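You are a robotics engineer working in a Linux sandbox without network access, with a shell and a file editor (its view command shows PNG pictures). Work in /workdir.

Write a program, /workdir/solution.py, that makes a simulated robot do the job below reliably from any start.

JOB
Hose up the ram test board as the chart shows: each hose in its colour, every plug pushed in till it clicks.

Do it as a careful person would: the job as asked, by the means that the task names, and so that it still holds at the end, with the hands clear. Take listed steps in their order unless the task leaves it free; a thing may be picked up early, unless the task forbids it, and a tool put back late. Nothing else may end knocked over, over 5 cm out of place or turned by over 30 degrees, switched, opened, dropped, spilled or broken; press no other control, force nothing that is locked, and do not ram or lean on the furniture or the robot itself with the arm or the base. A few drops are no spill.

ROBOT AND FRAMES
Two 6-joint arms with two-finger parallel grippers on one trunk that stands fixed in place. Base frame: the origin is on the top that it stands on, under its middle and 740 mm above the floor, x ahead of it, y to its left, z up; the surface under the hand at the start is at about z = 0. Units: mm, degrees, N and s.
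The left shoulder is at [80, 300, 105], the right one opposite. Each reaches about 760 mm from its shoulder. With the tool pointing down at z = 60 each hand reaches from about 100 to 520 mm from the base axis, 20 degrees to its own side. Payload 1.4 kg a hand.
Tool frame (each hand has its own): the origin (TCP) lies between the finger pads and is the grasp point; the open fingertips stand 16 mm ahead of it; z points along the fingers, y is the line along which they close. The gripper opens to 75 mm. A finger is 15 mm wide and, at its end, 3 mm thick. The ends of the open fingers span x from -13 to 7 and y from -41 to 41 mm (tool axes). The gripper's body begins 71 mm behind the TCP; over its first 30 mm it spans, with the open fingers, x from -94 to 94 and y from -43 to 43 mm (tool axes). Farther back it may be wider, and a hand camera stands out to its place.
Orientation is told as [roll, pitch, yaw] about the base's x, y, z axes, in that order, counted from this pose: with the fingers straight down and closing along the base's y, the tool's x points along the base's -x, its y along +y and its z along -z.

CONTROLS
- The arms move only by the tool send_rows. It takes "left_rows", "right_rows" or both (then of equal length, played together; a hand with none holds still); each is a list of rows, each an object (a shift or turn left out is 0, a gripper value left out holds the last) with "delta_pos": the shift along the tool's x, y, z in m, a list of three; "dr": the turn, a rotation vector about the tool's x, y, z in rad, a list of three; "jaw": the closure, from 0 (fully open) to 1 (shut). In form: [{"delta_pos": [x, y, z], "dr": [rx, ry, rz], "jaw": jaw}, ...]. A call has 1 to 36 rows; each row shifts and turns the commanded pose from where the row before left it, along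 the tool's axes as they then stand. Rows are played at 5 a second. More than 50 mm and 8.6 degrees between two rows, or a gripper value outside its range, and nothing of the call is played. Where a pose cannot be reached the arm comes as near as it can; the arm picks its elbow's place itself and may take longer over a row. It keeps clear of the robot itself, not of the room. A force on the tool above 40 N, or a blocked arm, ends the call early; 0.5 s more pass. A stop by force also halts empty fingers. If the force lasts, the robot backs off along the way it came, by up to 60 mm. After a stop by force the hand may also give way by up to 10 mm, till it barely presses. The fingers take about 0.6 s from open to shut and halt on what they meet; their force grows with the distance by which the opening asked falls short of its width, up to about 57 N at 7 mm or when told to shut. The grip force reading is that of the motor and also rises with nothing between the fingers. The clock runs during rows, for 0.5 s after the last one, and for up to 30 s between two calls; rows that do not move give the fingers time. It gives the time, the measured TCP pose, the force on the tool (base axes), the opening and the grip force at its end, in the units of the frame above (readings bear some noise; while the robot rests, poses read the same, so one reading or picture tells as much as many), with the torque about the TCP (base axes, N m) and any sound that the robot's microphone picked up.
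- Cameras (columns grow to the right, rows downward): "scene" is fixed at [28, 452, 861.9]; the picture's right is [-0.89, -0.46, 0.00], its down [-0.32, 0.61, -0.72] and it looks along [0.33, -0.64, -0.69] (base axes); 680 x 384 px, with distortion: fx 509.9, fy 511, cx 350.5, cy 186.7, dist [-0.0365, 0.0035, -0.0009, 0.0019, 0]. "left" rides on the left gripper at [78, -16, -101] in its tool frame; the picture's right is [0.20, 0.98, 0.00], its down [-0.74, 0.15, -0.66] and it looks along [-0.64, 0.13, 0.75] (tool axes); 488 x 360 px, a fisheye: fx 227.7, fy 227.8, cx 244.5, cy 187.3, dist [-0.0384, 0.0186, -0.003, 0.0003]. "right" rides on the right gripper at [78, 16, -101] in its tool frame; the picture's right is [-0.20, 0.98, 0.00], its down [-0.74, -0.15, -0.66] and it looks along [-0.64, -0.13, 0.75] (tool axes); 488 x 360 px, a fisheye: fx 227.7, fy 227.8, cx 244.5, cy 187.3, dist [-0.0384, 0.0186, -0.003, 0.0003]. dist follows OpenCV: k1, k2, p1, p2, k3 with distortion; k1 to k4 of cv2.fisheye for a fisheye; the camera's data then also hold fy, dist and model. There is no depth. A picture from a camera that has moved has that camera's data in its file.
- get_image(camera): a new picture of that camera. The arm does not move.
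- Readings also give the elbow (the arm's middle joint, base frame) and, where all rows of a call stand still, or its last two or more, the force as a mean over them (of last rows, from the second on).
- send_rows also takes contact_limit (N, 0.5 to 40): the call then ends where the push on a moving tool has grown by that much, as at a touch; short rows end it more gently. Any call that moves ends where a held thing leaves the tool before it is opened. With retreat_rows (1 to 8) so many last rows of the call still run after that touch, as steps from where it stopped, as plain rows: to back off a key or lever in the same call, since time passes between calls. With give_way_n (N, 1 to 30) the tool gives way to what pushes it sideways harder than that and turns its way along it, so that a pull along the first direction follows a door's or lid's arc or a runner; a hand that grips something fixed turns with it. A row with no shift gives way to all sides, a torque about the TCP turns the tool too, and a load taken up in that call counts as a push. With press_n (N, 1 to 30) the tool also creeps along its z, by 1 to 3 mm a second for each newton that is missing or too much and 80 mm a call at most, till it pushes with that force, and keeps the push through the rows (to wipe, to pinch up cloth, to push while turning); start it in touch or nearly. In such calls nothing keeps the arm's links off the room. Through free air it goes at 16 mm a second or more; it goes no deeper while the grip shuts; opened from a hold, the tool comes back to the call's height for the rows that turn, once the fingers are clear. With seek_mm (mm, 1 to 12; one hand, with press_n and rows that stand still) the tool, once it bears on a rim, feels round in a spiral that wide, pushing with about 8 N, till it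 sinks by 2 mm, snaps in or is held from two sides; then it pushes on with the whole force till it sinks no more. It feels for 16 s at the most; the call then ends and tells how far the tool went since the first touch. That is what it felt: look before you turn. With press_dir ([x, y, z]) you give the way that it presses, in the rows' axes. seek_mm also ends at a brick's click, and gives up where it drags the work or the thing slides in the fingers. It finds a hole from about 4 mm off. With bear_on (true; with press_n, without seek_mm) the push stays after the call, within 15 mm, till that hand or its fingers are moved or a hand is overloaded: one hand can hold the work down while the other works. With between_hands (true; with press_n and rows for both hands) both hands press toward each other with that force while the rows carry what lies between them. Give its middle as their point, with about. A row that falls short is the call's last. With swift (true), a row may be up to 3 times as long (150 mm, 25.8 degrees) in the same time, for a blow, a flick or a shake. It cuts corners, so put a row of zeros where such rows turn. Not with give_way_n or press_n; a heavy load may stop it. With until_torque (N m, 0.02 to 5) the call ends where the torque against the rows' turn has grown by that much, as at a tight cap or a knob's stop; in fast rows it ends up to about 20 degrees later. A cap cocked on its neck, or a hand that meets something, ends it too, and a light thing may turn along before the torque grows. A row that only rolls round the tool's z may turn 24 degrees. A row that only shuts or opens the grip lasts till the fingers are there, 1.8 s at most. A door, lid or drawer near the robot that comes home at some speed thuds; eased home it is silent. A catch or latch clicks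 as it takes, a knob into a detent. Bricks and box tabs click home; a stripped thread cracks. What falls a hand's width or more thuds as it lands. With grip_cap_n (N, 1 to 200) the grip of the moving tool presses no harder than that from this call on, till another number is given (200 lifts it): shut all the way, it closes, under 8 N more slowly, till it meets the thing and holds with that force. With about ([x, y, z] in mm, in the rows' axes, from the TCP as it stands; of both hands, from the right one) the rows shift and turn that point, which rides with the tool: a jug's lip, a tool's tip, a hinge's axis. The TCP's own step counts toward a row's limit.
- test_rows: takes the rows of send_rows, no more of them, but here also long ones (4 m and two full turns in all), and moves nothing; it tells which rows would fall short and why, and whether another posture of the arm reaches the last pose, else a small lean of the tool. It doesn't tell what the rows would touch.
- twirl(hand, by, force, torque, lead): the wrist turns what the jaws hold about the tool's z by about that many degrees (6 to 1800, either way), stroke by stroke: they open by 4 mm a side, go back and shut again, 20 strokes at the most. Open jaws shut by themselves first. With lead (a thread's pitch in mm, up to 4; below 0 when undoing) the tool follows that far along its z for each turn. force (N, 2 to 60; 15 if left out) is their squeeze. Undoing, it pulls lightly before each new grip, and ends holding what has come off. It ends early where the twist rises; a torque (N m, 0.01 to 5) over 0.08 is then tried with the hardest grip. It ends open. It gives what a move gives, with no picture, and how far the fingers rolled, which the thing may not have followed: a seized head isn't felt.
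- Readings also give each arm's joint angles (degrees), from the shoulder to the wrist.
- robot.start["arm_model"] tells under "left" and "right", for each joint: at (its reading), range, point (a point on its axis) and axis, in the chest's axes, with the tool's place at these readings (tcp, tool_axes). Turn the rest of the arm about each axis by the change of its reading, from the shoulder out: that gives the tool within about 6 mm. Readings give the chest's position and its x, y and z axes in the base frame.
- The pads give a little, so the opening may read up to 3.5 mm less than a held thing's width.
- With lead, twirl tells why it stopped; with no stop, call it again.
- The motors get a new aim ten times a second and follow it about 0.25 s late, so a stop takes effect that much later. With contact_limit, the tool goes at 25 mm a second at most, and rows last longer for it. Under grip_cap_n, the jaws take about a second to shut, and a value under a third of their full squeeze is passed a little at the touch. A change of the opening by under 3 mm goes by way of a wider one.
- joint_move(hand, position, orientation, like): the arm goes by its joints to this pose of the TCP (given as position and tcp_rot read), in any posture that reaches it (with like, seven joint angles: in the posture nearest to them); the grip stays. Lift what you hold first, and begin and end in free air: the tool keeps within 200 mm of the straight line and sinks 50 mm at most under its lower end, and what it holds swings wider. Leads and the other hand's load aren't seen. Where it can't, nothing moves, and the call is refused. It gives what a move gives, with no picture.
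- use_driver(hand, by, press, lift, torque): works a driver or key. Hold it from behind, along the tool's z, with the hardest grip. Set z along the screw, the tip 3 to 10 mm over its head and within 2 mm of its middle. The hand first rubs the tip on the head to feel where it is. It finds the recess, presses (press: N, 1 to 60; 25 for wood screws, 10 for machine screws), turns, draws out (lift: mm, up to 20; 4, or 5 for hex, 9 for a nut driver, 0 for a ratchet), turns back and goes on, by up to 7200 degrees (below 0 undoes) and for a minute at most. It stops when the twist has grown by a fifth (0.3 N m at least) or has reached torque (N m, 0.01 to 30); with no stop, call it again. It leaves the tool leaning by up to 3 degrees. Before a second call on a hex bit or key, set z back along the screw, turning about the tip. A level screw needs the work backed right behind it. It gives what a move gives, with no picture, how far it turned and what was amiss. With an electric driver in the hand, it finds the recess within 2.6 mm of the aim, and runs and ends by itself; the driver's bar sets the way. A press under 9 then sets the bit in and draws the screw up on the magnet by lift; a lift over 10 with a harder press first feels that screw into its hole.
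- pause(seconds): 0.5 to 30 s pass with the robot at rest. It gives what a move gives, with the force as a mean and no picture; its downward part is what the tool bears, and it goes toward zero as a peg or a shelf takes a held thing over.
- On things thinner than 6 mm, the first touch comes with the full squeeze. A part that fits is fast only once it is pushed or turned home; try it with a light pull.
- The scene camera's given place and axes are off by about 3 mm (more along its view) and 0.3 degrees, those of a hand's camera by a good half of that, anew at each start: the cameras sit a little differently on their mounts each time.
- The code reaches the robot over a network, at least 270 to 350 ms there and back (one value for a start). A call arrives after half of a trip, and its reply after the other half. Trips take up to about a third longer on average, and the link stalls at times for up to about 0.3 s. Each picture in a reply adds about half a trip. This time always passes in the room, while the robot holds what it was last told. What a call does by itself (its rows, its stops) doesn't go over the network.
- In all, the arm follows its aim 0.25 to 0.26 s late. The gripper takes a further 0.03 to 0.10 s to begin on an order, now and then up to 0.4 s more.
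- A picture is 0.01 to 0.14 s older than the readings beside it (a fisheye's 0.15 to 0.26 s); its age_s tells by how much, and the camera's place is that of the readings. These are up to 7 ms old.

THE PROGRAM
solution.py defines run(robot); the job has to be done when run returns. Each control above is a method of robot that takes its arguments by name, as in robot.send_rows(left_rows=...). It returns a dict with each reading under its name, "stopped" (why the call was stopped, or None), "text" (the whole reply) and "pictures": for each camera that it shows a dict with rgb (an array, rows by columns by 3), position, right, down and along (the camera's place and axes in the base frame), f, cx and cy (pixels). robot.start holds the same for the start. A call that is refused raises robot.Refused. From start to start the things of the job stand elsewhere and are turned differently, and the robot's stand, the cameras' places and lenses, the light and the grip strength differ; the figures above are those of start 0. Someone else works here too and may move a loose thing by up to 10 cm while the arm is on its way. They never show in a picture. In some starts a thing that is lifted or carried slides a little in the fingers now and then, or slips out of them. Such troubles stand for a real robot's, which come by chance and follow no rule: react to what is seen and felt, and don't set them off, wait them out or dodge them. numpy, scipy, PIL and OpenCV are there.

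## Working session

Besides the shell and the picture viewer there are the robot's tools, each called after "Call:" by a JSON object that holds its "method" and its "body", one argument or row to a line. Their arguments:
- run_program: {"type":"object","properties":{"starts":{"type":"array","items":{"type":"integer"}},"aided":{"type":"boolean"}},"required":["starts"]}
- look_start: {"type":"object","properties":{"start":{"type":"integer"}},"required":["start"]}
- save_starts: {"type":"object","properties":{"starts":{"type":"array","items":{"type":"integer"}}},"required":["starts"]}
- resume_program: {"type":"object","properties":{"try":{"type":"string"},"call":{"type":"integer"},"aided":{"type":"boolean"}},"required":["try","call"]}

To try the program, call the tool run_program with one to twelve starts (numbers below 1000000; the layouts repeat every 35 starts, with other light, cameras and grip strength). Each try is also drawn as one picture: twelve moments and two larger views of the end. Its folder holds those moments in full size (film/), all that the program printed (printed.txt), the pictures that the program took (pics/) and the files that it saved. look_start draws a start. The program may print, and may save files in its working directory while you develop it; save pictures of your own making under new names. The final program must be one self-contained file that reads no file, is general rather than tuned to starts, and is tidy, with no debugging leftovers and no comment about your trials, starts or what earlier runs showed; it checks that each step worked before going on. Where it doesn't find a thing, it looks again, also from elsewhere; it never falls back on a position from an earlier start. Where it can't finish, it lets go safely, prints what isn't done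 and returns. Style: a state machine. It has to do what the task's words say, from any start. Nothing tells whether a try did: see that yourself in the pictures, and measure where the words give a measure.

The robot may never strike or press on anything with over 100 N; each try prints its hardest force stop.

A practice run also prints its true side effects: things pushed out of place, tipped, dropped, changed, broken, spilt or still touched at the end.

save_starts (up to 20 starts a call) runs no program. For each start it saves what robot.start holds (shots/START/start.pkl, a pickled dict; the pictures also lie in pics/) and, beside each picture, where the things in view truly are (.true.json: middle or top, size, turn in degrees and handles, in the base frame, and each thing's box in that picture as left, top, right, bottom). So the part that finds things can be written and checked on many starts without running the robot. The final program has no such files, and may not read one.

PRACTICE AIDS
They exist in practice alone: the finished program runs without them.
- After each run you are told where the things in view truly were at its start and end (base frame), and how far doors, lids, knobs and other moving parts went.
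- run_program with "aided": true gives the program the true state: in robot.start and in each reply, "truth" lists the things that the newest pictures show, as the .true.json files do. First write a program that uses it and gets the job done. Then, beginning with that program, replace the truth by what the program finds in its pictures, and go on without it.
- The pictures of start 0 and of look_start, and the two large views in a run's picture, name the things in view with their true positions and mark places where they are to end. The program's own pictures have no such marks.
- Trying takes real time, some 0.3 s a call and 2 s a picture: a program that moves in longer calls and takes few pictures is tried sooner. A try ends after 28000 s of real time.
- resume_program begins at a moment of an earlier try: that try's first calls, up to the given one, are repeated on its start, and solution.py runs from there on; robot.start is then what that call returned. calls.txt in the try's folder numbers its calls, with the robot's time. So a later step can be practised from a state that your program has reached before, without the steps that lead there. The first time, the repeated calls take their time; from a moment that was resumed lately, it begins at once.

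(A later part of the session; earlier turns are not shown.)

```bash
cd /workdir; cat lib/40_rig.py
```

```text
# ---------------------------------------------------------------- moving the arms

SHAKE = np.outer([1, -1, 0.7, -0.7, 0.45, -0.45, 0.2, 0], [0.7, 0.8, 0.8, 1.0, 1.0, 1.2])
REST = np.array([-35.0, -30.0, 125.0, 45.0, 90.0, 0.0])
LEVERS = np.array([1, 1, 0.8, 0.6, 0.5, 0.4])
SOFTNESS = np.array([0.8, 0.78, 0.85, 5.9, 6.6, 6.5])  # degrees for each N m
HOSE_GRIP, PLUG_GRIP, MORE_THAN_PLUG = 2.0, 10.0, 17.8


class Setback(Exception):
    """A step could not be planned, or did not do what it should."""


def effort(hand, a, b):
    """How many rows at full speed it takes from the joint angles a to b, if these are near each other."""
    distance, angle = gap(forward(hand, a), forward(hand, b))
    return np.maximum(np.maximum(distance / 42, angle / 7.5), np.abs(b - a).max(-1) / 11)


def timed(knots, pace=1.0, ramp=2):
    """Each hand's joint angles, row by row, along its knots; the speed rises and falls smoothly over ramp rows."""
    knots = {hand: np.concatenate([np.linspace(a, b, 8, endpoint=False) for a, b in zip(k, k[1:])] + [k[-1:]])
             for hand, k in knots.items()}
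    ends = np.cumsum(np.r_[0, np.max([effort(hand, k[:-1], k[1:]) for hand, k in knots.items()], 0) + 1e-6])
    count = int(np.ceil(max(ends[-1] + ramp, min(ends[-1] / pace + ramp, 36), 2 * ramp)))
    t = np.arange(count) + 0.5
    s = np.cumsum(np.sin(np.pi / 2 * np.minimum(np.minimum(t, count - t) / ramp, 1)) ** 2)
    return {hand: np.array([np.interp(s / s[-1], ends / ends[-1], joint) for joint in k.T]).T for hand, k in knots.items()}


class Arm:
    """One arm, addressed in true joint angles and poses: the survey's errors are taken off each command."""

    def __init__(self, rig, hand):
        self.rig, self.hand = rig, hand
        self.aim = self.joints()
        self.doubt = 25.0
        self.grip, self.sure = None, True
        self.resting = self.adrift = False
        self.barred = np.full((1, 6), 999.0)

    def reading(self, name):
        return self.rig.state[f'{self.hand}_{name}']

    def joints(self):
        return np.delete(self.reading('joint angles'), 2)

    def true(self, q):
        return q + self.rig.survey.error(self.hand, q)

    def goal(self):
        """The true joint angles that the arm is told to hold."""
        return self.true(self.aim)

    def tool(self):
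        return forward(self.hand, self.true(self.joints()))

    def rows(self, path):
        """The rows that lead through these true joint angles, and the commanded angles after each."""
        aims = path - self.rig.survey.error(self.hand, path - self.rig.survey.error(self.hand, path))
        poses = forward(self.hand, np.vstack([self.aim, aims]))
        return [{'delta_pos': (D[:3, 3] / 1000).tolist(), 'dr': np.radians(rotvec(D[:3, :3])).tolist()}
                for D in inv(poses[:-1]) @ poses[1:]], aims

    def move(self, *poses, pace=1.0, ramp=2, shake=0.0, **options):
        """A straight move through the poses; a dying shake at its end works the joints through their friction."""
        poses = [forward(self.hand, self.goal()), *poses]
        knots = inverse(self.hand, np.array([poses[0]] + [between(a, b, t) for a, b in zip(poses, poses[1:])
                                                          for t in (1 / 3, 2 / 3, 1)]))
        if slack(knots[1:]).min() < min(-1, slack(knots[0]) - 1):
            raise Setback('a pose is out of reach')
        path = timed({self.hand: knots}, pace, ramp)[self.hand]
        self.rig.play({self.hand: np.vstack([path, path[-1] + shake * SHAKE]) if shake else path}, **options)

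    def settle(self, tool, **options):
        """Goes to a pose as exactly as the joints allow; returns by how much the command has to lie off it."""
        bias = np.zeros(3)
        for attempt in range(3):
            self.move(shifted(tool, bias), pace=0.5, shake=0.7 if attempt else 1.0, **options)
            miss = tool[:3, 3] - self.tool()[:3, 3]
            if norm(miss) < 1.3 or attempt == 2:
                break
            bias += 0.7 * miss
        return bias

    def jaws(self, opening):
        """Opens the fingers so wide, or shuts them; returns the opening that they come to."""
        if opening:
            self.grip = None
        self.rig.play({self.hand: np.tile(self.goal(), (3, 1))}, opening=opening)
        return self.reading('opening')

    def sync(self):
        """After a stop the commanded pose is known only roughly: a move by the joints, on the spot, sets it anew."""
        if self.adrift:
            self.adrift, aim = False, self.joints()
            with suppress(self.rig.robot.Refused):
                self.rig.take(self.rig.robot.joint_move(hand=self.hand, position=self.reading('position'),
                                                        orientation=self.reading('tcp_rot'), like=self.reading('joint angles')))
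                self.aim = aim

    def bear(self, plug, offsets, tilts, forces):
        """Leads the held plug through these offsets and tilts about its tip, pressing it down with these forces.

        Each joint is told to go on by as much as its share of the force bends it, so that the plug stays upright."""
        plugs = pose(Rot.from_rotvec(tilts, degrees=True).as_matrix() @ plug[:3, :3], plug[:3, 3] + offsets)
        path = inverse(self.hand, plugs @ inv(self.grip))
        levers = -0.18 / np.pi * jacobian(lambda q: (forward(self.hand, q) @ self.grip)[2:3, 3], path[0], 0.01)[1][0]
        self.rig.play({self.hand: path + np.outer(forces, levers * SOFTNESS)})

    def feel(self, plug, radius, rows):
        """Sets the plug down lightly and rubs its tip round in a dying spiral, so that it drops into a hole nearby."""
        k = np.arange(rows)
        offsets = toward(60.0 * k) * np.interp(k, [5, 8, rows - 1], [0, radius, 0])[:, None]
        self.bear(plug, offsets + np.outer(np.interp(k, [0, 4], [5, -2]), UP), 0 * offsets, np.interp(k, [2, 5], [0, 2]))

    def push(self, plug, force, tilt):
        """Pushes the plug down and eases off again, rocking it meanwhile so that it does not jam."""
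        ramp, rocking = int(force / 3) + 1, int(5 * tilt)
        k = np.arange(2 * ramp + rocking)
        tilts = toward(60.0 * k) * np.interp(k, [1, ramp + 0.7 * rocking, ramp + rocking + 2], [0, tilt, 0])[:, None]
        self.bear(plug, -6 * UP, tilts, np.interp(k, [-1, ramp - 1, ramp + rocking - 1, k[-1]], [2, force, force, 0]))


class Rig:
    """The robot's two arms and their cameras, with the means to plan their moves."""

    def __init__(self, robot):
        self.robot, self.state = robot, robot.start
        FOOT.update(DRAWN_FOOT)
        self.arms = {hand: Arm(self, hand) for hand in SIDE}
        self.survey = Survey({hand: inv(forward(hand, arm.joints())) @ Picture(robot.start['pictures'][hand]).T
                              for hand, arm in self.arms.items()})
        self.room = Room(self.survey)
        self.woods = {hand: [] for hand in SIDE}
        self.dangling = self.drift = self.anchor = None
        self.sounds = ''

    def take(self, reply):
        self.state = {**self.state, **reply}
        self.sounds += str(reply.get('heard') or '')
        return reply

    def check_grips(self):
        for hand, arm in self.arms.items():
            if arm.grip is not None and arm.reading('opening') < HOSE_GRIP:
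                arm.grip = None
                raise Setback(f'the plug has slipped from the {hand} hand')
            if arm.grip is not None and arm.reading('opening') < PLUG_GRIP and arm.sure:
                arm.grip, arm.sure = backed(arm.grip, 25), False
                raise Setback(f'the plug has slid through the {hand} hand')

    def play(self, paths, opening=None, **options):
        """Plays paths of true joint angles together."""
        plans = {hand: self.arms[hand].rows(path) for hand, path in paths.items()}
        if opening is not None:
            for rows, _ in plans.values():
                rows[0]['jaw'] = float(1 - opening / OPENING)
        for i in range(0, min(map(len, paths.values())), 36):
            reply = self.take(self.robot.send_rows(
                **{f'{hand}_rows': rows[i:i + 36] for hand, (rows, _) in plans.items()}, **options))
            barred = [hand for hand in paths if any(key.startswith(f'{hand} hand out of reach') for key in reply)]
            for hand, (_, aims) in plans.items():
                self.arms[hand].aim, self.arms[hand].resting = aims[i:i + 36][-1], False
            for hand in SIDE if reply['stopped'] else barred:
                arm = self.arms[hand]
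                arm.aim, arm.adrift = arm.joints(), True
                if hand in barred:
                    arm.barred = np.vstack([arm.barred, arm.goal()])
            self.check_grips()
            if reply['stopped'] or barred:
                raise Setback('a move was cut short')

    def pause(self, seconds):
        self.take(self.robot.pause(seconds=seconds))
        self.check_grips()

    def look(self, hand, reach=12):
        """A new picture from a hand, with the best estimate of its true pose."""
        picture = Picture(self.take(self.robot.get_image(camera=hand))['pictures'][hand])
        read = shifted(picture.T @ inv(self.survey.mounts[hand]), FOOT[hand] - DRAWN_FOOT[hand])
        picture.hand, picture.q = hand, inverse(hand, read)
        picture.ports = self.survey.learn(hand, picture.q, picture, self.room.free, reach)
        self.woods[hand] += [wood for wood in [wood_colour(picture.rgb)] if wood is not None]
        picture.shares = shares(picture.rgb * (WOOD / np.median(self.woods[hand] or [WOOD], 0)))
        picture.arms = [arm_balls(h, arm.true(arm.joints()), arm.reading('opening'))[:2] for h, arm in self.arms.items()]
        return picture

    def crowding(self, joints, extra=0.0, opening=None, reaching=False, alone=False):
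        """How tight these stacks of joint angles are, by hand: 0 is roomy, and at 1 something touches.

        A hand that is reaching may touch the hanging hose; one that is alone minds neither that nor the other arm."""
        worst, shapes, ends = 0.0, {}, []
        for hand, arm in self.arms.items():
            width = opening if hand in joints and opening and arm.grip is None else arm.reading('opening')
            shapes[hand] = arm_balls(hand, joints.get(hand, arm.goal()), width)
            if arm.grip is not None:
                ends.append(shapes[hand][3] @ arm.grip)
        for hand, q in joints.items():
            (centres, radii, room, _), (others, other_radii, _, _) = shapes[hand], shapes[OTHER[hand]]
            room = room + extra + self.arms[hand].doubt
            moving, size = centres[..., :-2, :], radii[:-2]
            own = ball_distance(centres[..., :HAND, :], centres[..., HAND + NEAR_LINKS + 1:, :], radii[HAND + NEAR_LINKS + 1:])
            tight = [1 - (self.room.hard(moving) - size) / room[:-2], (55 + extra / 2 - own + radii[:HAND]) / 23,
                     0.9 - norm((q[..., None, :] - self.arms[hand].barred) * LEVERS) / 25]
            if not alone:
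                tight.append(1 - (ball_distance(moving, others, other_radii) - size - 8) / (room[:-2] + 10))
            pushed = np.maximum(8 + extra - self.room.soft(moving) + size, 0).sum(-1)
            yielding = (0.62 + extra / 40) * pushed / (pushed + 20 + 2 * extra)
            worst = reduce(np.maximum, [t.max(-1) for t in tight] + [(10 - slack(q)) / 8, yielding], worst)
        if alone:
            return worst
        if self.anchor:
            ends.append(pose(np.eye(3), self.survey.port(self.anchor) - PIN_LENGTH * UP))
        if len(ends) == 2:
            return np.maximum(worst, (norm(along(ends[0], 77) - along(ends[1], 77)) - 200) / 60)
        if ends and not self.anchor and any(self.arms[hand].grip is not None for hand in joints):
            worst = np.maximum(worst, np.minimum((ends[0][..., 2, 0] + 0.2) / 0.45, 0.95))  # or the hose falls over the hand
        if ends and self.dangling:
            hose = hanging(ends[0], self.drift)[1]
            (mine, my_radii, _, _), (others, other_radii, _, _) = shapes[self.dangling], shapes[OTHER[self.dangling]]
            distances = [] if reaching else [ball_distance(hose, others, other_radii)]
            if self.dangling in joints:
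                distances += [self.room.hard(hose), self.room.soft(hose),
                              ball_distance(hose, mine[..., FINGERS:, :], my_radii[FINGERS:]) + 20]
            worst = reduce(np.maximum, [np.minimum(0.8 - d.min(-1) / 50, 0.98) for d in distances], worst)
        return worst

    def choose(self, poses, cost, limit=0.7, **options):
        """The index of the cheapest candidate with room. Poses go by hand, candidate and the steps of a candidate."""
        joints = {hand: inverse(hand, T if T.ndim == 4 else T[:, None]) for hand, T in poses.items()}
        order = np.flatnonzero(np.min([slack(q).min(1) for q in joints.values()], 0) > 10 - 8 * limit)
        order, best, lowest = order[np.argsort(cost[order])], None, np.inf
        for i in range(0, len(order), 60):
            part = order[i:i + 60]
            if cost[part[0]] >= lowest:
                break
            tight = self.crowding({hand: q[part] for hand, q in joints.items()}, **options).max(1)
            total = np.where(tight < limit, cost[part] + 10 * tight ** 2, np.inf)
            if total.min() < lowest:
                best, lowest = part[total.argmin()], total.min()
        return best, lowest

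    def route(self, goals):
        """Waypoints from the present joint angles to the goals: the best way through a lazily checked random roadmap."""
        hands = list(goals)
        ends = np.array([[self.arms[h].goal() for h in hands], [goals[h] for h in hands]])

        def tight(nodes, extra=15.0):
            return self.crowding({h: nodes[:, i] for i, h in enumerate(hands)}, extra)

        def line(i, j):
            return np.linspace(nodes[i], nodes[j], int(lengths[i, j] / 2) + 3)

        escapes = [[inverse(h, shifted(backed(T, back), rise * UP)) for h, T in zip(hands, map(forward, hands, end))]
                   for end in ends for rise, back in ((50, 0), (110, 0), (0, 70), (70, 70), (150, 70))]
        noise = RANDOM.normal([0, -8, -5, 0, 0, 0], [15, 15, 20, 25, 20, 20], (500, len(hands), 6))
        nodes = np.concatenate([escapes, ends[0] + spread(-0.1, 1.1, 500)[:, None, None] * (ends[1] - ends[0])
                                + noise * spread(0.2, 1.3, 500)[:, None, None]])
        nodes = np.concatenate([ends, nodes[np.argsort(np.maximum(tight(nodes), 0.4), kind='stable')[:45]]])
        lengths = norm(((nodes[:, None] - nodes) * LEVERS).reshape(len(nodes), len(nodes), -1))
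        costs, checked = lengths + 25, set()
        while True:
            before = dijkstra(costs, indices=1, return_predecessors=True)[1]
            way = [0]
            while way[-1] != 1:
                way.append(before[way[-1]])
            fresh = [edge for edge in zip(way, way[1:]) if edge not in checked]
            if not fresh:
                break
            for i, j in fresh:
                costs[i, j] = costs[j, i] = costs[i, j] + 500 * (tight(line(i, j)) ** 6).sum()
                checked |= {(i, j), (j, i)}
        if max(tight(line(i, j), 0).max() for i, j in zip(way, way[1:])) > max(1, tight(ends, 0).max() + 0.2):
            raise Setback('there is no free way for the arm')
        return [dict(zip(hands, nodes[i])) for i in way]

    def travel(self, goals, shake=0.0, opening=None):
        """Takes the arms to true joint angles, round whatever is in the way, and gently if they hold a hose."""
        for hand in goals:
            self.arms[hand].sync()
        way = self.route(goals)
        loaded = any(self.arms[hand].grip is not None for hand in goals)
        legs = [timed({hand: np.array([a[hand], b[hand]]) for hand in goals}, *((0.7, 9) if loaded else (1.0, 2)))
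                for a, b in zip(way, way[1:])]
        if shake:
            legs.append({hand: q + shake * SHAKE for hand, q in goals.items()})
        while legs:
            paths = legs.pop(0)
            while legs and sum(len(p[hand]) for hand in list(goals)[:1] for p in (paths, legs[0])) <= 36:
                paths = {hand: np.vstack([paths[hand], more]) for hand, more in legs.pop(0).items()}
            self.play(paths, opening)

    def rest(self, hand):
        """Folds an arm out of the other one's way."""
        if not self.arms[hand].resting:
            joints = REST + spread(-1, 1, 3000).reshape(-1, 6) * [50, 35, 35, 35, 0, 0]
            best, _ = self.choose({hand: forward(hand, joints)}, norm(joints - REST) / 25, limit=1.0, extra=15.0)
            if best is None:
                raise Setback('there is no place to rest')
            self.travel({hand: joints[best]})
            self.arms[hand].resting = True

    def viewpoints(self, hand, targets, near, far, count=4000):
        """Random tool poses within reach that show one of the targets, and their cameras' poses."""
        R = facing(spread(-150, 150, count), spread(-30, 75, count), spread(-40, 40, count))
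        sight = (R @ unit(spread([-0.45, -0.35, 1], [-0.1, 0.35, 1], count))[..., None])[..., 0]
        eyes = RANDOM.choice(np.atleast_2d(targets), count) - sight * spread(near, far, count)[:, None]
        tools = pose(R, eyes - R @ self.survey.mount(hand)[:3, 3])
        tools = tools[slack(inverse(hand, tools)) > 8]
        return tools, tools @ self.survey.mount(hand)

    def shows(self, hand, cameras, points):
        """Which of the points lie in each camera's picture, clear of its hand."""
        d = unit(apply(inv(cameras), points))
        in_tool = d @ self.survey.mount(hand)[:3, :3].T
        return (d[..., 2] > 0.56) & (d[..., 1] > -0.95 * d[..., 2]) & (-in_tool[..., 0] < 0.6 * in_tool[..., 2])

    def detour(self, hand, tools):
        """A cost for the way from here to each of these poses."""
        return norm((inverse(hand, tools) - self.arms[hand].goal()) * LEVERS) / 100

    def view(self, hand, tools, cost, reach=12, shake=0.0):
        """A picture from the best of these tool poses."""
        loose = np.clip(2 - gravity_torques(hand, inverse(hand, tools))[:, 0], 0, 2)  # a shoulder without load has play
        best, _ = self.choose({hand: tools}, cost + self.detour(hand, tools) + 2 * loose, limit=0.5, extra=8.0)
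        if best is None:
            raise Setback('there is no place to look from')
        self.travel({hand: inverse(hand, tools[best])}, shake)
        return self.look(hand, reach)
```

```bash
cd /workdir; cat lib/70_job.py lib/90_main.py
```

```text
# ---------------------------------------------------------------- the job

# The chart: each hose's colour and the ports for the left and the right hand, in an order that keeps the hands' way free.
HOSES = [('black', 'OUT', 'P'), ('orange', 'B1', 'NOSE1'), ('blue', 'A1', 'TAIL1'), ('blue', 'A2', 'TAIL2'),
         ('orange', 'B2', 'NOSE2')]
USUAL_HEADING = {'left': -35.0, 'right': 65.0}
SEAT_HEADINGS = {'left': np.arange(-125.0, 21.0, 5.0), 'right': np.arange(15.0, 121.0, 5.0)}
HIGH_OVER_PORT = 95.0
# Tries at a port: the plug's pitch, how wide to feel round and for how many rows. Pushes: the force and the rocking.
TRIES = [(0, 9, 36), (0, 11, 72), (7, 13, 72), (-7, 13, 72), (0, 17, 72)]
PUSHES = [(14, 2.0), (18, 4.5)]
DIRECTIONS = sphere(300)
PATIENCE = 25


def sharpness(cameras, points):
    """For level things at these points, how many pixels of each camera go to a millimetre at the least."""
    d = cameras[..., None, :3, 3] - points
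    return 228 * d[..., 2] / dot(d, d)


class Job:
    """A state machine: each state is a method that returns the next one, or raises a Setback."""

    def __init__(self, robot):
        self.rig = Rig(robot)
        self.arms, self.survey, self.room = self.rig.arms, self.rig.survey, self.rig.room
        self.hoses, self.leads, self.setbacks = list(HOSES), [], 0
        self.cells = self.unseen = self.chosen = None
        self.uncalibrated, self.slant_costs = list(SIDE), None

    def run(self):
        state = self.decide
        while state:
            try:
                state = state()
            except (Setback, self.rig.robot.Refused) as trouble:
                print(f'{state.__name__}: {trouble}')
                self.setbacks += 1
                state = None if state == self.finish else self.decide if self.setbacks < PATIENCE else self.finish
        for colour, *ports in self.hoses:
            print(f'Not done: the {colour} hose from {ports[0]} to {ports[1]}')

    @property
    def colour(self):
        return self.hoses[0][0]

    def port_for(self, hand):
        """The port that this hand's plug is to go into."""
        ports = dict(zip(SIDE, self.hoses[0][1:]))
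        return ports[OTHER[hand] if ports[hand] == self.rig.anchor else hand]

    def holders(self):
        return [hand for hand, arm in self.arms.items() if arm.grip is not None]

    def decide(self):
        """Chooses the next state from where the two plugs of the hose in work are."""
        held, anchor = self.holders(), self.rig.anchor
        self.rig.dangling, self.rig.drift = held[0] if len(held) == 1 and not anchor else None, None
        if self.cells is None:
            return self.find_board
        if self.uncalibrated:
            return self.calibrate
        if not self.hoses:
            return self.finish
        if self.slant_costs is None:
            return self.plan
        if not held:
            return self.search
        if self.rig.dangling:
            return self.show
        if not all(map(self.holds_well, held)):
            return self.lay_down if anchor else self.let_go
        return self.plug_second if anchor else self.plug_first

    # ------------------------------------------------ getting to know the board and the arms

    def find_board(self):
        rig = self.rig
        for hand in SIDE:
            rig.rest(hand)
        for hand, y in (('left', -30), ('right', -200), ('left', -120), ('right', -60), ('right', -290), ('left', 90)):
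            rig.rest(OTHER[hand])
            area = level_grid([340, y, PORT_HEIGHT], 120, 140, 20).reshape(-1, 3)
            tools, cameras = rig.viewpoints(hand, [340, y, PORT_HEIGHT], 260, 400)
            cover = rig.shows(hand, cameras, area) * np.clip(5 * sharpness(cameras, area) - 1.4, 0, 1)
            if rig.view(hand, tools, -20 * cover.mean(1), reach=300).ports:
                self.room.board_found()
                x, y = self.survey.board()[:2, 3]
                self.cells = self.room.resting(level_grid([(x + 230) / 2, y, 0], (x + 370) / 2, 420, 28).reshape(-1, 3))
                self.unseen = self.likely()
                self.uncalibrated = [hand, OTHER[hand]]
                return self.decide
        raise Setback('the board is not in sight')

    def calibrate(self):
        """Looks at the ports from many postures, to learn where an arm truly is."""
        rig, hand, seen, counted = self.rig, self.uncalibrated[0], [], 0
        rig.rest(OTHER[hand])
        while counted < 8 and len(seen) < 14:
            ports = apply(self.survey.board(), PORT_POINTS)
            tools, cameras = rig.viewpoints(hand, ports, 170, 330)
            shown = (rig.shows(hand, cameras, ports) & (sharpness(cameras, ports) > 0.5)).sum(1)
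            novelty = np.min([norm(inverse(hand, tools) - q) for q in seen] + [np.full(len(tools), 100)], 0)
            picture = rig.view(hand, tools, -np.minimum(shown, 8) - novelty / 15, 60 if counted < 2 else 16, shake=0.7)
            seen.append(picture.q)
            counted += picture.ports > 0
            self.arms[hand].doubt = [25, 15, 8, 4, 0][min(counted, 4)]
        if counted < 4:
            raise Setback(f'the {hand} camera does not find the ports')
        self.uncalibrated.remove(hand)
        return self.decide

    def plan(self):
        """Works out for each hand how well each slant of grip would suit its next port."""
        self.slant_costs = {hand: np.array([self.best_seat(hand, grip_at(slant))[1] + abs(slant - 57) / 5 for slant in SLANTS])
                            for hand in SIDE}
        return self.decide

    def reaches(self, hand):
        return np.isfinite(self.slant_costs[hand]).any()

    def suiting(self, hand):
        """For each slant, by how much it is worse than the best."""
        return self.slant_costs[hand] - self.slant_costs[hand].min() if self.reaches(hand) else np.abs(SLANTS - 57) / 5

    def holds_well(self, hand):
        arm = self.arms[hand]
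        if not self.reaches(hand):
            return not self.rig.anchor and arm.sure and 45 < slant_of(arm.grip) < 75
        return arm.sure and 47 < slant_of(arm.grip) < 66 and self.best_seat(hand, arm.grip)[0] is not None

    # ------------------------------------------------ finding and picking up a plug

    def likely(self):
        """How likely a loose plug that can be taken is in each cell of the table."""
        x, y, _ = apply(inv(self.survey.board()), self.cells).T
        clear = reduce(np.minimum, [norm((self.cells - FOOT[hand])[:, :2]) - 70 for hand in SIDE],
                       self.room.to_chart(self.cells) - 20) > 0
        if self.rig.anchor:
            return 1.0 * clear * (norm(self.cells - self.survey.port(self.rig.anchor)) < 300)
        return clear * np.where(np.abs(y) > 150, 1, 0.25) * np.interp(self.cells[:, 0], [0, 100, 380, 600], [0.3, 1, 1, 0.3])

    def look_around(self):
        """Takes the picture that shows most of what is unseen, and notes the plugs in it."""
        rig, options = self.rig, []
        for hand in SIDE:
            tools, cameras = rig.viewpoints(hand, self.cells[self.unseen > 0.3 * self.unseen.max()], 220, 380)
            cover = rig.shows(hand, cameras, self.cells) & (sharpness(cameras, self.cells) > 0.52)
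            cost = 4 * self.arms[hand].resting - cover @ self.unseen / 4
            options.append((rig.choose({hand: tools}, cost, limit=0.5, extra=8.0)[1], hand, tools, cost))
        _, hand, tools, cost = min(options, key=lambda option: option[0])
        rig.rest(OTHER[hand])
        picture = rig.view(hand, tools, cost)
        seen = (sharpness(picture.T, self.cells) > 0.48) & ~hidden(picture, self.cells, self.room)
        self.unseen *= np.where(seen, 0.1, 0.93)
        self.note(picture)

    def note(self, picture):
        """Adds the plugs that a picture shows to the leads."""
        anchor, middle = self.rig.anchor, self.cells.mean(0)
        points = self.room.resting(level_grid(middle, *(self.cells.max(0) - middle)[:2] + 30, 2.5).reshape(-1, 3))
        points = points[sharpness(picture.T, points) > 0.35] + 20 * bool(anchor) * UP
        points = points[(self.room.to_chart(points) > 20) & (self.room.hard(points + 10 * UP) > 9)]
        axes = DIRECTIONS[(DIRECTIONS[:, 2] > 0) & (DIRECTIONS[:, 2] < 0.9)][::2] if anchor else toward(np.arange(0, 360, 15))
        on_table = self.room.hard(points * [1, 1, 0] + 17.5 * UP) > 12
        searches = [(colour, on_table, 0.55, 0) for colour in {hose[0] for hose in self.hoses[:1 if anchor else None]}]
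        if self.setbacks:  # the hose may have fallen on the board, many of whose parts look like a black plug
            searches.append((self.colour, ~on_table, 0.76 if self.colour == 'black' else 0.58, 3))
        for colour, area, least, cost in searches:
            for score, plug in find_plugs([picture], colour, points[area], axes, 6, level=not anchor):
                if score > least and not hidden(picture, along(plug, np.array([[10], [30], [55]])), self.room).any():
                    self.leads.append((colour, plug, cost + 12 * max(0.85 - score, 0) + 6 * clutter(picture, plug)))

    def forget(self, plug):
        self.leads = [lead for lead in self.leads if norm(along(lead[1], BITE) - along(plug, BITE)) > 18]

    def belongs(self, plug):
        """Whether a plug can be the free one of the hose in work."""
        if self.rig.dangling:
            return self.room.hard(along(plug, SLEEVE_MIDDLE)) > 12 and norm(plug[:3, 3] - self.held()[:3, 3]) > 60
        if not self.rig.anchor:
            return True
        way = self.survey.port(self.rig.anchor) + 80 * UP - along(plug, PLUG_LENGTH)
        return 40 < norm(way) < HOSE_LENGTH and dot(unit(way), plug[:3, 2]) > 0.35

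    def grasp(self, hand, plug):
        """The best approach to a lying or standing plug, and its cost."""
        others = np.r_[70:125:8, -120:-55:8]
        costs = np.r_[np.minimum(self.suiting(hand), 14), 12 + np.abs(np.abs(others) - 90) / 20]
        headings, slants, cost = (a.flatten() for a in np.broadcast_arrays(HEADINGS[:, None], np.r_[SLANTS, others], costs))
        steps = approaches(plug, headings, slants, *((9.5, 18.0) if plug[2, 2] < 0.35 else (7.0, 0.0)))
        cost += 8 * np.abs(steps[:, 2, 2, 1]) + 20 * np.maximum(steps[:, 2, 2, 2] + 0.3, 0)
        sunk = max((self.room.resting(along(plug, BITE)) - along(plug, BITE))[2], 0)
        raised = shifted(steps, np.outer([0, 0, 3], UP) + sunk * UP)
        best, cost = self.rig.choose({hand: raised}, cost, limit=0.8, opening=30.0, alone=True)
        return None if best is None else steps[best], cost

    def search(self):
        """Looks over the table till a plug of the wanted colour shows that a hand can take."""
        hands = [hand for hand in SIDE if self.reaches(hand) or not self.rig.anchor]
        options = [(cost + self.grasp(hand, plug)[1], hand, plug) for colour, plug, cost in self.leads
                   if colour == self.colour and self.belongs(plug) for hand in hands]
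        cost, *self.chosen = min(options, key=lambda option: option[0], default=[np.inf])
        left_to_see = self.unseen.sum() / self.likely().sum()
        if cost < np.interp(left_to_see, [0.1, 0.15, 0.6], [99, 9, 4.5]):
            return self.pick
        if left_to_see < 0.1:
            self.leads, self.unseen = [], self.likely()
            raise Setback(f'no {self.colour} plug is to be seen within reach')
        self.look_around()
        return self.search

    def inspect(self, hand, guess, radius):
        """The pose of a plug within that radius of the guess, from the first two views that agree on it, and those views."""
        rig, pictures, centre = self.rig, [], along(guess, SLEEVE_MIDDLE)
        shapes = {side: arm_balls(side, arm.goal(), arm.reading('opening')) for side, arm in self.arms.items()}
        balls = [np.concatenate([shapes[OTHER[hand]][i], shapes[hand][i][-2:]]) for i in (0, 1)]
        good, fair, weight = (0.7, 0.58, 12) if self.colour == 'black' else (0.6, 0.5, 5)
        steps = np.arange(-radius, radius + 1, 2.6 + radius / 100)
        points = centre + np.stack(np.meshgrid(steps, steps, steps[np.abs(steps) < 90]), -1).reshape(-1, 3)
        points = points[(points[:, 2] > 0) & (norm(points - centre) < radius)]
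        wanted = np.vstack([along(guess, np.array([[-15], [85]] * 5)), centre + 0.55 * radius * sphere(14)])
        found = []
        for _ in range(4):
            tools, cameras = rig.viewpoints(hand, centre, 160, 185 + 0.6 * radius, 8000)
            eyes = cameras[:, :3, 3]
            d = unit(eyes - centre)
            backdrop = centre - d * (centre[2] / np.maximum(d[:, 2:], 0.2))
            cost = 12 * np.maximum(np.abs(d @ guess[:3, 2]) - 0.5, 0) + 12 * np.maximum(0.45 - d[:, 2], 0)
            cost += weight * np.clip(1 - self.room.leeway(backdrop, eyes, balls) / (10 + 0.5 * radius), 0, 1)
            cost += 8 * (self.room.leeway(centre + 0 * eyes, eyes, balls, 12) < 1)
            cost += 1.2 * (~rig.shows(hand, cameras, wanted)).sum(1)
            cost += sum(25 * np.maximum(d @ unit(p.T[:3, 3] - centre) - 0.72, 0) for p in pictures) / max(len(pictures), 1)
            picture = rig.view(hand, tools, cost, shake=0.7)
            for pair in ([p, picture] for p in pictures if unit(p.T[:3, 3] - centre) @ unit(picture.T[:3, 3] - centre) < 0.94):
                found += [(score - norm(along(plug, SLEEVE_MIDDLE) - centre) / radius / 5, score, plug, pair) for score, plug
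                          in find_plugs(pair, self.colour, points, DIRECTIONS[DIRECTIONS @ guess[:3, 2] > 0.65], 3)
                          if score > fair and self.belongs(plug)]
            pictures.append(picture)
            _, score, *best = max(found, key=lambda item: item[0], default=(0, 0))
            if score > good:
                break
        if not found:
            raise Setback(f'the {self.colour} plug is not where it was expected')
        return best

    def take(self, hand, plug, pictures, steps, opening):
        """Goes over a plug, makes sure that it is still there, and shuts the fingers on it."""
        rig, arm = self.rig, self.arms[hand]
        rig.travel({hand: inverse(hand, steps[0])}, shake=0.7, opening=45.0)
        near, sleeve = rig.look(hand), along(plug, SLEEVE_MIDDLE)
        exact = refine([*pictures, near, near], self.colour, plug)
        if abs(exact[2, 2]) < 0.2 and abs((self.room.resting(sleeve) - sleeve)[2]) < 7:
            flat = plug_pose(self.room.resting(along(exact, SLEEVE_MIDDLE)), unit(exact[:3, 2] * [1, 1, 0]))
            exact = refine([near], self.colour, flat, level=True)
        if score_of([near], self.colour, exact) < 0.5:
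            raise Setback(f'the {self.colour} plug has moved')
        R = turn(np.degrees(np.cross(plug[:3, 2], exact[:3, 2])))
        hover, close, there = pose(R, along(exact, BITE) - R @ along(plug, BITE)) @ steps
        bias = arm.settle(close, opening=opening)
        arm.move(shifted(there, bias), pace=0.15, shake=0.3)
        grip = squeezed(inv(arm.tool()) @ exact)
        if not PLUG_GRIP < arm.jaws(0) < MORE_THAN_PLUG:
            arm.jaws(opening)
            arm.move(close, hover, pace=0.5)
            raise Setback('the fingers did not shut on the plug alone')
        arm.grip, arm.sure = grip, True

    def pick(self):
        rig, (hand, guess) = self.rig, self.chosen
        arm = self.arms[hand]
        rig.rest(OTHER[hand])
        self.forget(guess)
        near = norm(self.cells - guess[:3, 3]) < (150 if rig.anchor else 100)
        self.unseen = np.maximum(self.unseen, near * self.likely())
        plug, pictures = self.inspect(hand, guess, 45)
        steps, _ = self.grasp(hand, plug)
        if steps is None:
            raise Setback('the plug cannot be reached')
        self.take(hand, plug, pictures, steps, 27.0)
        self.unseen = np.maximum(self.unseen, self.likely() * (norm(self.cells - along(plug, 150)) < 260))
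        arm.move(*steps[1::-1], pace=0.4)
        if not rig.anchor:
            self.hoist(hand, plug)
        return self.decide

    def high_poses(self, hand, count):
        """Random tool poses in which a hose would hang free from this hand, with the poses of its plug.

        Once it is known how the hose hangs, they keep the hand's tilt, and some are its present pose."""
        now = forward(hand, self.arms[hand].goal())
        tools = pose(facing(spread(-150, 150, count), spread(-20, 85, count), spread(-100, 100, count)),
                     spread([50, -560, 200], [480, 420, 400], count))
        if self.rig.drift is not None:
            tools[:, :3, :3] = about(2, spread(-120, 120, count)) @ now[:3, :3]
            tools[:count // 500] = now
        tools = tools[slack(inverse(hand, tools)) > 7]
        plugs = tools @ self.arms[hand].grip
        return tools[plugs[:, 2, 0] < 0.05], plugs[plugs[:, 2, 0] < 0.05]

    def hoist(self, hand, plug):
        """Lifts a hose over where it lies, so that its far end is dragged along its own line."""
        rig = self.rig
        tools, plugs = self.high_poses(hand, 60000)
        tips = hanging(plugs)[0]
        cost = norm(tips - along(plug, 130) - 30 * UP) / 30 + 2 * rig.detour(hand, tools)
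        rig.dangling = hand
        best, _ = rig.choose({hand: tools}, cost)
        rig.dangling = None
        if best is not None:
            rig.travel({hand: inverse(hand, tools[best])})

    # ------------------------------------------------ getting both plugs into the hands

    def twist_cost(self, holder, plugs, headings):
        near, far = (self.survey.port(self.port_for(hand)) for hand in (holder, OTHER[holder]))
        finals = USUAL_HEADING[holder], USUAL_HEADING[OTHER[holder]]
        return self.holds_well(holder) * (twist(plugs, headings, finals, heading(far - near)) / 110) ** 2

    def meeting(self, holder, grip, tilt):
        """Joint angles for the holder and for the other hand, which is at the hanging plug with this grip."""
        rig, other = self.rig, OTHER[holder]
        tools, plugs = self.high_poses(holder, 80000)
        tips = hanging(plugs, rig.drift)[0]
        high = np.flatnonzero((tips[:, 2] > 40) & (tips[:, 2] < 170))
        if not len(high):
            raise Setback('the hose does not hang as it should')
        some = RANDOM.choice(high, 40000)
        tools, plugs, tips, headings = tools[some], plugs[some], tips[some], spread(-180, 180, len(some))
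        tilts = spread([-tilt, -tilt, 0], [tilt, tilt, 0], len(some))
        others = holding(pose(Rot.from_rotvec(tilts, degrees=True).as_matrix(), tips), headings, grip)
        detour = rig.detour(holder, tools)
        cost = (self.twist_cost(holder, plugs, headings) + detour + 2 * (detour > 0.01) + norm(tilts) / 15
                + 3 * (self.room.hard(tips * [1, 1, 0] + 60 * UP) < 55) + self.setbacks * spread(0, 0.3, len(some))
                + np.maximum(22 - slack(inverse(other, others)), 0) / 4 + ((norm(tips - FOOT[other]) - 300) / 120) ** 2
                + np.maximum(15 - slack(inverse(holder, tools)), 0) / 4 + np.maximum(140 - tools[:, 0, 3], 0) / 30)
        best, _ = rig.choose({holder: np.stack([tools, tools], 1), other: np.stack([backed(others, HOVER), others], 1)},
                             cost, extra=12.0, opening=45.0, reaching=True)
        if best is None:
            raise Setback('there is no place where the hands can meet')
        return {holder: inverse(holder, tools[best]), other: inverse(other, others[best])}

    def present(self):
        """Brings the hanging plug to where the free hand can take it; returns that hand and the slant for it."""
        rig, holder = self.rig, self.rig.dangling
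        taker = OTHER[holder]
        slant = SLANTS[self.suiting(taker).argmin()]
        goal = self.meeting(holder, grip_at(slant), 0)[holder]
        if np.abs(goal - self.arms[holder].goal()).max() > 0.1:
            rig.rest(taker)
            rig.travel({holder: goal})
            rig.pause(4 if rig.drift is None else 8)
        return taker, slant

    def held(self):
        """The pose of the plug that the hose hangs from."""
        arm = self.arms[self.rig.dangling]
        return arm.tool() @ arm.grip

    def show(self):
        """One hand lets the hose hang, and the other one looks from afar how it hangs."""
        taker, _ = self.present()
        usual = hanging(self.held())[0]
        plug, _ = self.inspect(taker, pose(np.eye(3), usual), 150)
        self.rig.drift = (plug[:3, 3] - usual) @ about(2, heading(leaning(self.held())))
        return self.hand_over

    def hand_over(self):
        """The free hand takes the hanging plug."""
        rig = self.rig
        taker, slant = self.present()
        plug, pictures = self.inspect(taker, pose(np.eye(3), hanging(self.held(), rig.drift)[0]), 50)
        steps = approaches(plug, HEADINGS, slant, 7.0)
        cost = self.twist_cost(rig.dangling, self.held(), heading(steps[:, 2, :3, 2]))
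        best, _ = rig.choose({taker: steps}, cost, limit=0.85, opening=45.0, reaching=True)
        if best is None:
            raise Setback('the hanging plug cannot be reached')
        self.take(taker, plug, pictures, steps[best], 40.0)
        return self.decide

    def let_go(self):
        """A hand whose grip does not suit the ports lets its plug hang from the other hand."""
        hand = min(SIDE, key=self.holds_well)
        arm = self.arms[hand]
        self.rig.travel(self.meeting(OTHER[hand], arm.grip, 45))
        arm.jaws(45)
        arm.move(backed(arm.tool(), HOVER), pace=0.5)
        return self.decide

    # ------------------------------------------------ plugging in

    def seats(self, hand, grip):
        """For each heading the tool's poses high over its port, half way down, with the plug home, and drawn back."""
        tip = self.survey.port(self.port_for(hand)) - PIN_LENGTH * UP
        home = pose(about(2, SEAT_HEADINGS[hand]), tip) @ inv(grip)
        return np.stack([shifted(home, HIGH_OVER_PORT * UP), shifted(home, 45 * UP), home, backed(home, HOVER)], 1)

    def best_seat(self, hand, grip):
        seats = self.seats(hand, grip)
        cost = np.abs(SEAT_HEADINGS[hand] - USUAL_HEADING[hand]) / 120
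        best, cost = self.rig.choose({hand: seats}, cost, opening=20.0, alone=True)
        return None if best is None else seats[best], cost

    def clicks(self, arm, plug, radius, rows):
        """One try at the port under the tip of this plug's pose; tells whether the plug clicked home."""
        arm.sync()
        aim = shifted(plug, arm.settle(shifted(plug, 7 * UP) @ inv(arm.grip)))
        before = len(self.rig.sounds)
        try:
            arm.feel(aim, radius, rows)
            aim = shifted(aim, (arm.tool() @ arm.grip - plug)[:3, 3] * [1, 1, 0])
            for force, tilt in PUSHES:
                if 'snap' not in self.rig.sounds[before:]:
                    arm.push(aim, force, tilt)
        except Setback:
            if 'snap' not in self.rig.sounds[before:] and (arm.grip is None or not arm.sure):
                raise
        return 'snap' in self.rig.sounds[before:]

    def push_in(self, hand, home):
        """Brings the plug down into its port till it clicks, lets go and draws the hand back."""
        arm, port = self.arms[hand], self.port_for(hand)
        arm.move(shifted(home, 30 * UP), pace=0.6, shake=0.5)
        self.rig.look(hand)
        plug = pose(about(2, heading(home[:3, 2])), self.survey.port(port))
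        for pitch, radius, rows in TRIES:
            if self.clicks(arm, plug @ pose(about(1, pitch), BITE * (UP - about(1, pitch) @ UP)), radius, rows):
                break
            arm.move(shifted(arm.tool(), (PIN_LENGTH + 10) * UP), pace=0.3)
        else:
            arm.move(shifted(home, HIGH_OVER_PORT * UP), pace=0.6)
            arm.sure = False
            raise Setback(f'the plug does not go into {port}')
        if self.rig.anchor:
            self.room.links.append(self.hoses.pop(0)[1:])
            self.setbacks = 0
        self.rig.anchor, self.slant_costs = None if self.rig.anchor else port, None
        self.room.occupy(port)
        arm.jaws(26)
        arm.move(backed(arm.tool(), HOVER), pace=0.5)

    def plug_first(self):
        """Both hands carry the hose over the board, and the right one plugs in."""
        rig, left, count = self.rig, self.arms['left'], 3000
        seats = self.seats('right', self.arms['right'].grip)
        tight = rig.crowding({'right': inverse('right', seats)}, alone=True).max(1)
        port = self.survey.port(self.port_for('left'))
        places = port + (HIGH_OVER_PORT - PIN_LENGTH) * UP + spread([-90, -40, -20], [30, 90, 60], count) * spread(0, 1, count)[:, None]
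        headings, rights = spread(-130, 40, count), RANDOM.choice(np.flatnonzero(tight < tight.min() + 0.25), count)
        waits = holding(pose(np.eye(3), places), headings, left.grip)
        cost = (np.abs(SEAT_HEADINGS['right'][rights] - USUAL_HEADING['right']) + np.abs(headings - USUAL_HEADING['left'])) / 90
        best, _ = rig.choose({'left': np.stack([waits] * 4, 1), 'right': seats[rights]},
                             cost + norm(places - port) / 60, limit=0.85)
        if best is None:
            raise Setback('the port cannot be reached')
        rig.travel({'left': inverse('left', waits[best]), 'right': inverse('right', seats[rights[best], 0])})
        self.push_in('right', seats[rights[best], 2])
        return self.decide

    def plug_second(self):
        rig, (hand,) = self.rig, self.holders()
        rig.rest(OTHER[hand])
        seat, _ = self.best_seat(hand, self.arms[hand].grip)
        rig.travel({hand: inverse(hand, seat[0])})
        self.push_in(hand, seat[2])
        return self.decide

    def lay_down(self):
        """Stands the free plug on the table, where a hand that reaches its port can take it anew."""
        rig, (hand,), count = self.rig, self.holders(), 3000
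        arm, anchor = self.arms[hand], self.survey.port(rig.anchor)
        rig.rest(OTHER[hand])
        takers = [taker for taker in SIDE if self.reaches(taker)] or [hand]
        spots = []
        for bearing in np.arange(0, 360, 12):
            tip = anchor * [1, 1, 0] - 215 * toward(bearing) + 3 * UP
            plug = pose(about(2, bearing) @ about(1, 35), tip)
            if self.room.hard(tip + 40 * UP) > 35 and self.room.soft(arch(anchor, tip)[:15] * [1, 1, 0.8]).min() > 10:
                tilts = Rot.from_rotvec(spread([-25, -30, 0], [25, 30, 0], count), degrees=True)
                tools = holding(plug @ pose(tilts.as_matrix(), np.zeros(3)), spread(-180, 180, count), arm.grip)
                best, cost = rig.choose({hand: np.stack([shifted(tools, 70 * UP), shifted(tools, 4 * UP)], 1)},
                                        np.degrees(tilts.magnitude()) / 12)
                if best is not None:
                    spots.append((cost + min(self.grasp(taker, plug)[1] for taker in takers), tools[best], plug))
        if not spots:
            raise Setback('there is no place to put the plug down')
        _, tool, plug = min(spots, key=lambda spot: spot[0])
        rig.travel({hand: inverse(hand, shifted(tool, 70 * UP))})
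        arm.move(tool, pace=0.4)
        arm.jaws(40)
        self.leads.append((self.colour, plug, 0.0))
        self.unseen = np.maximum(self.unseen, self.likely())
        arm.move(backed(tool, HOVER), pace=0.4)
        return self.decide

    def finish(self):
        """Lowers and lets go of whatever is still held, and takes both hands away from the work."""
        for hand in self.holders():
            arm = self.arms[hand]
            lower = shifted(arm.tool(), -np.outer(np.arange(0, 300, 10), UP))
            clear = self.rig.crowding({hand: inverse(hand, lower)}, reaching=True) < 0.8
            arm.move(lower[max(np.argmin(np.r_[clear, False]) - 1, 0)], pace=0.5)
            arm.jaws(45)
        for hand in SIDE:
            self.rig.rest(hand)


def run(robot):
    Job(robot).run()
```

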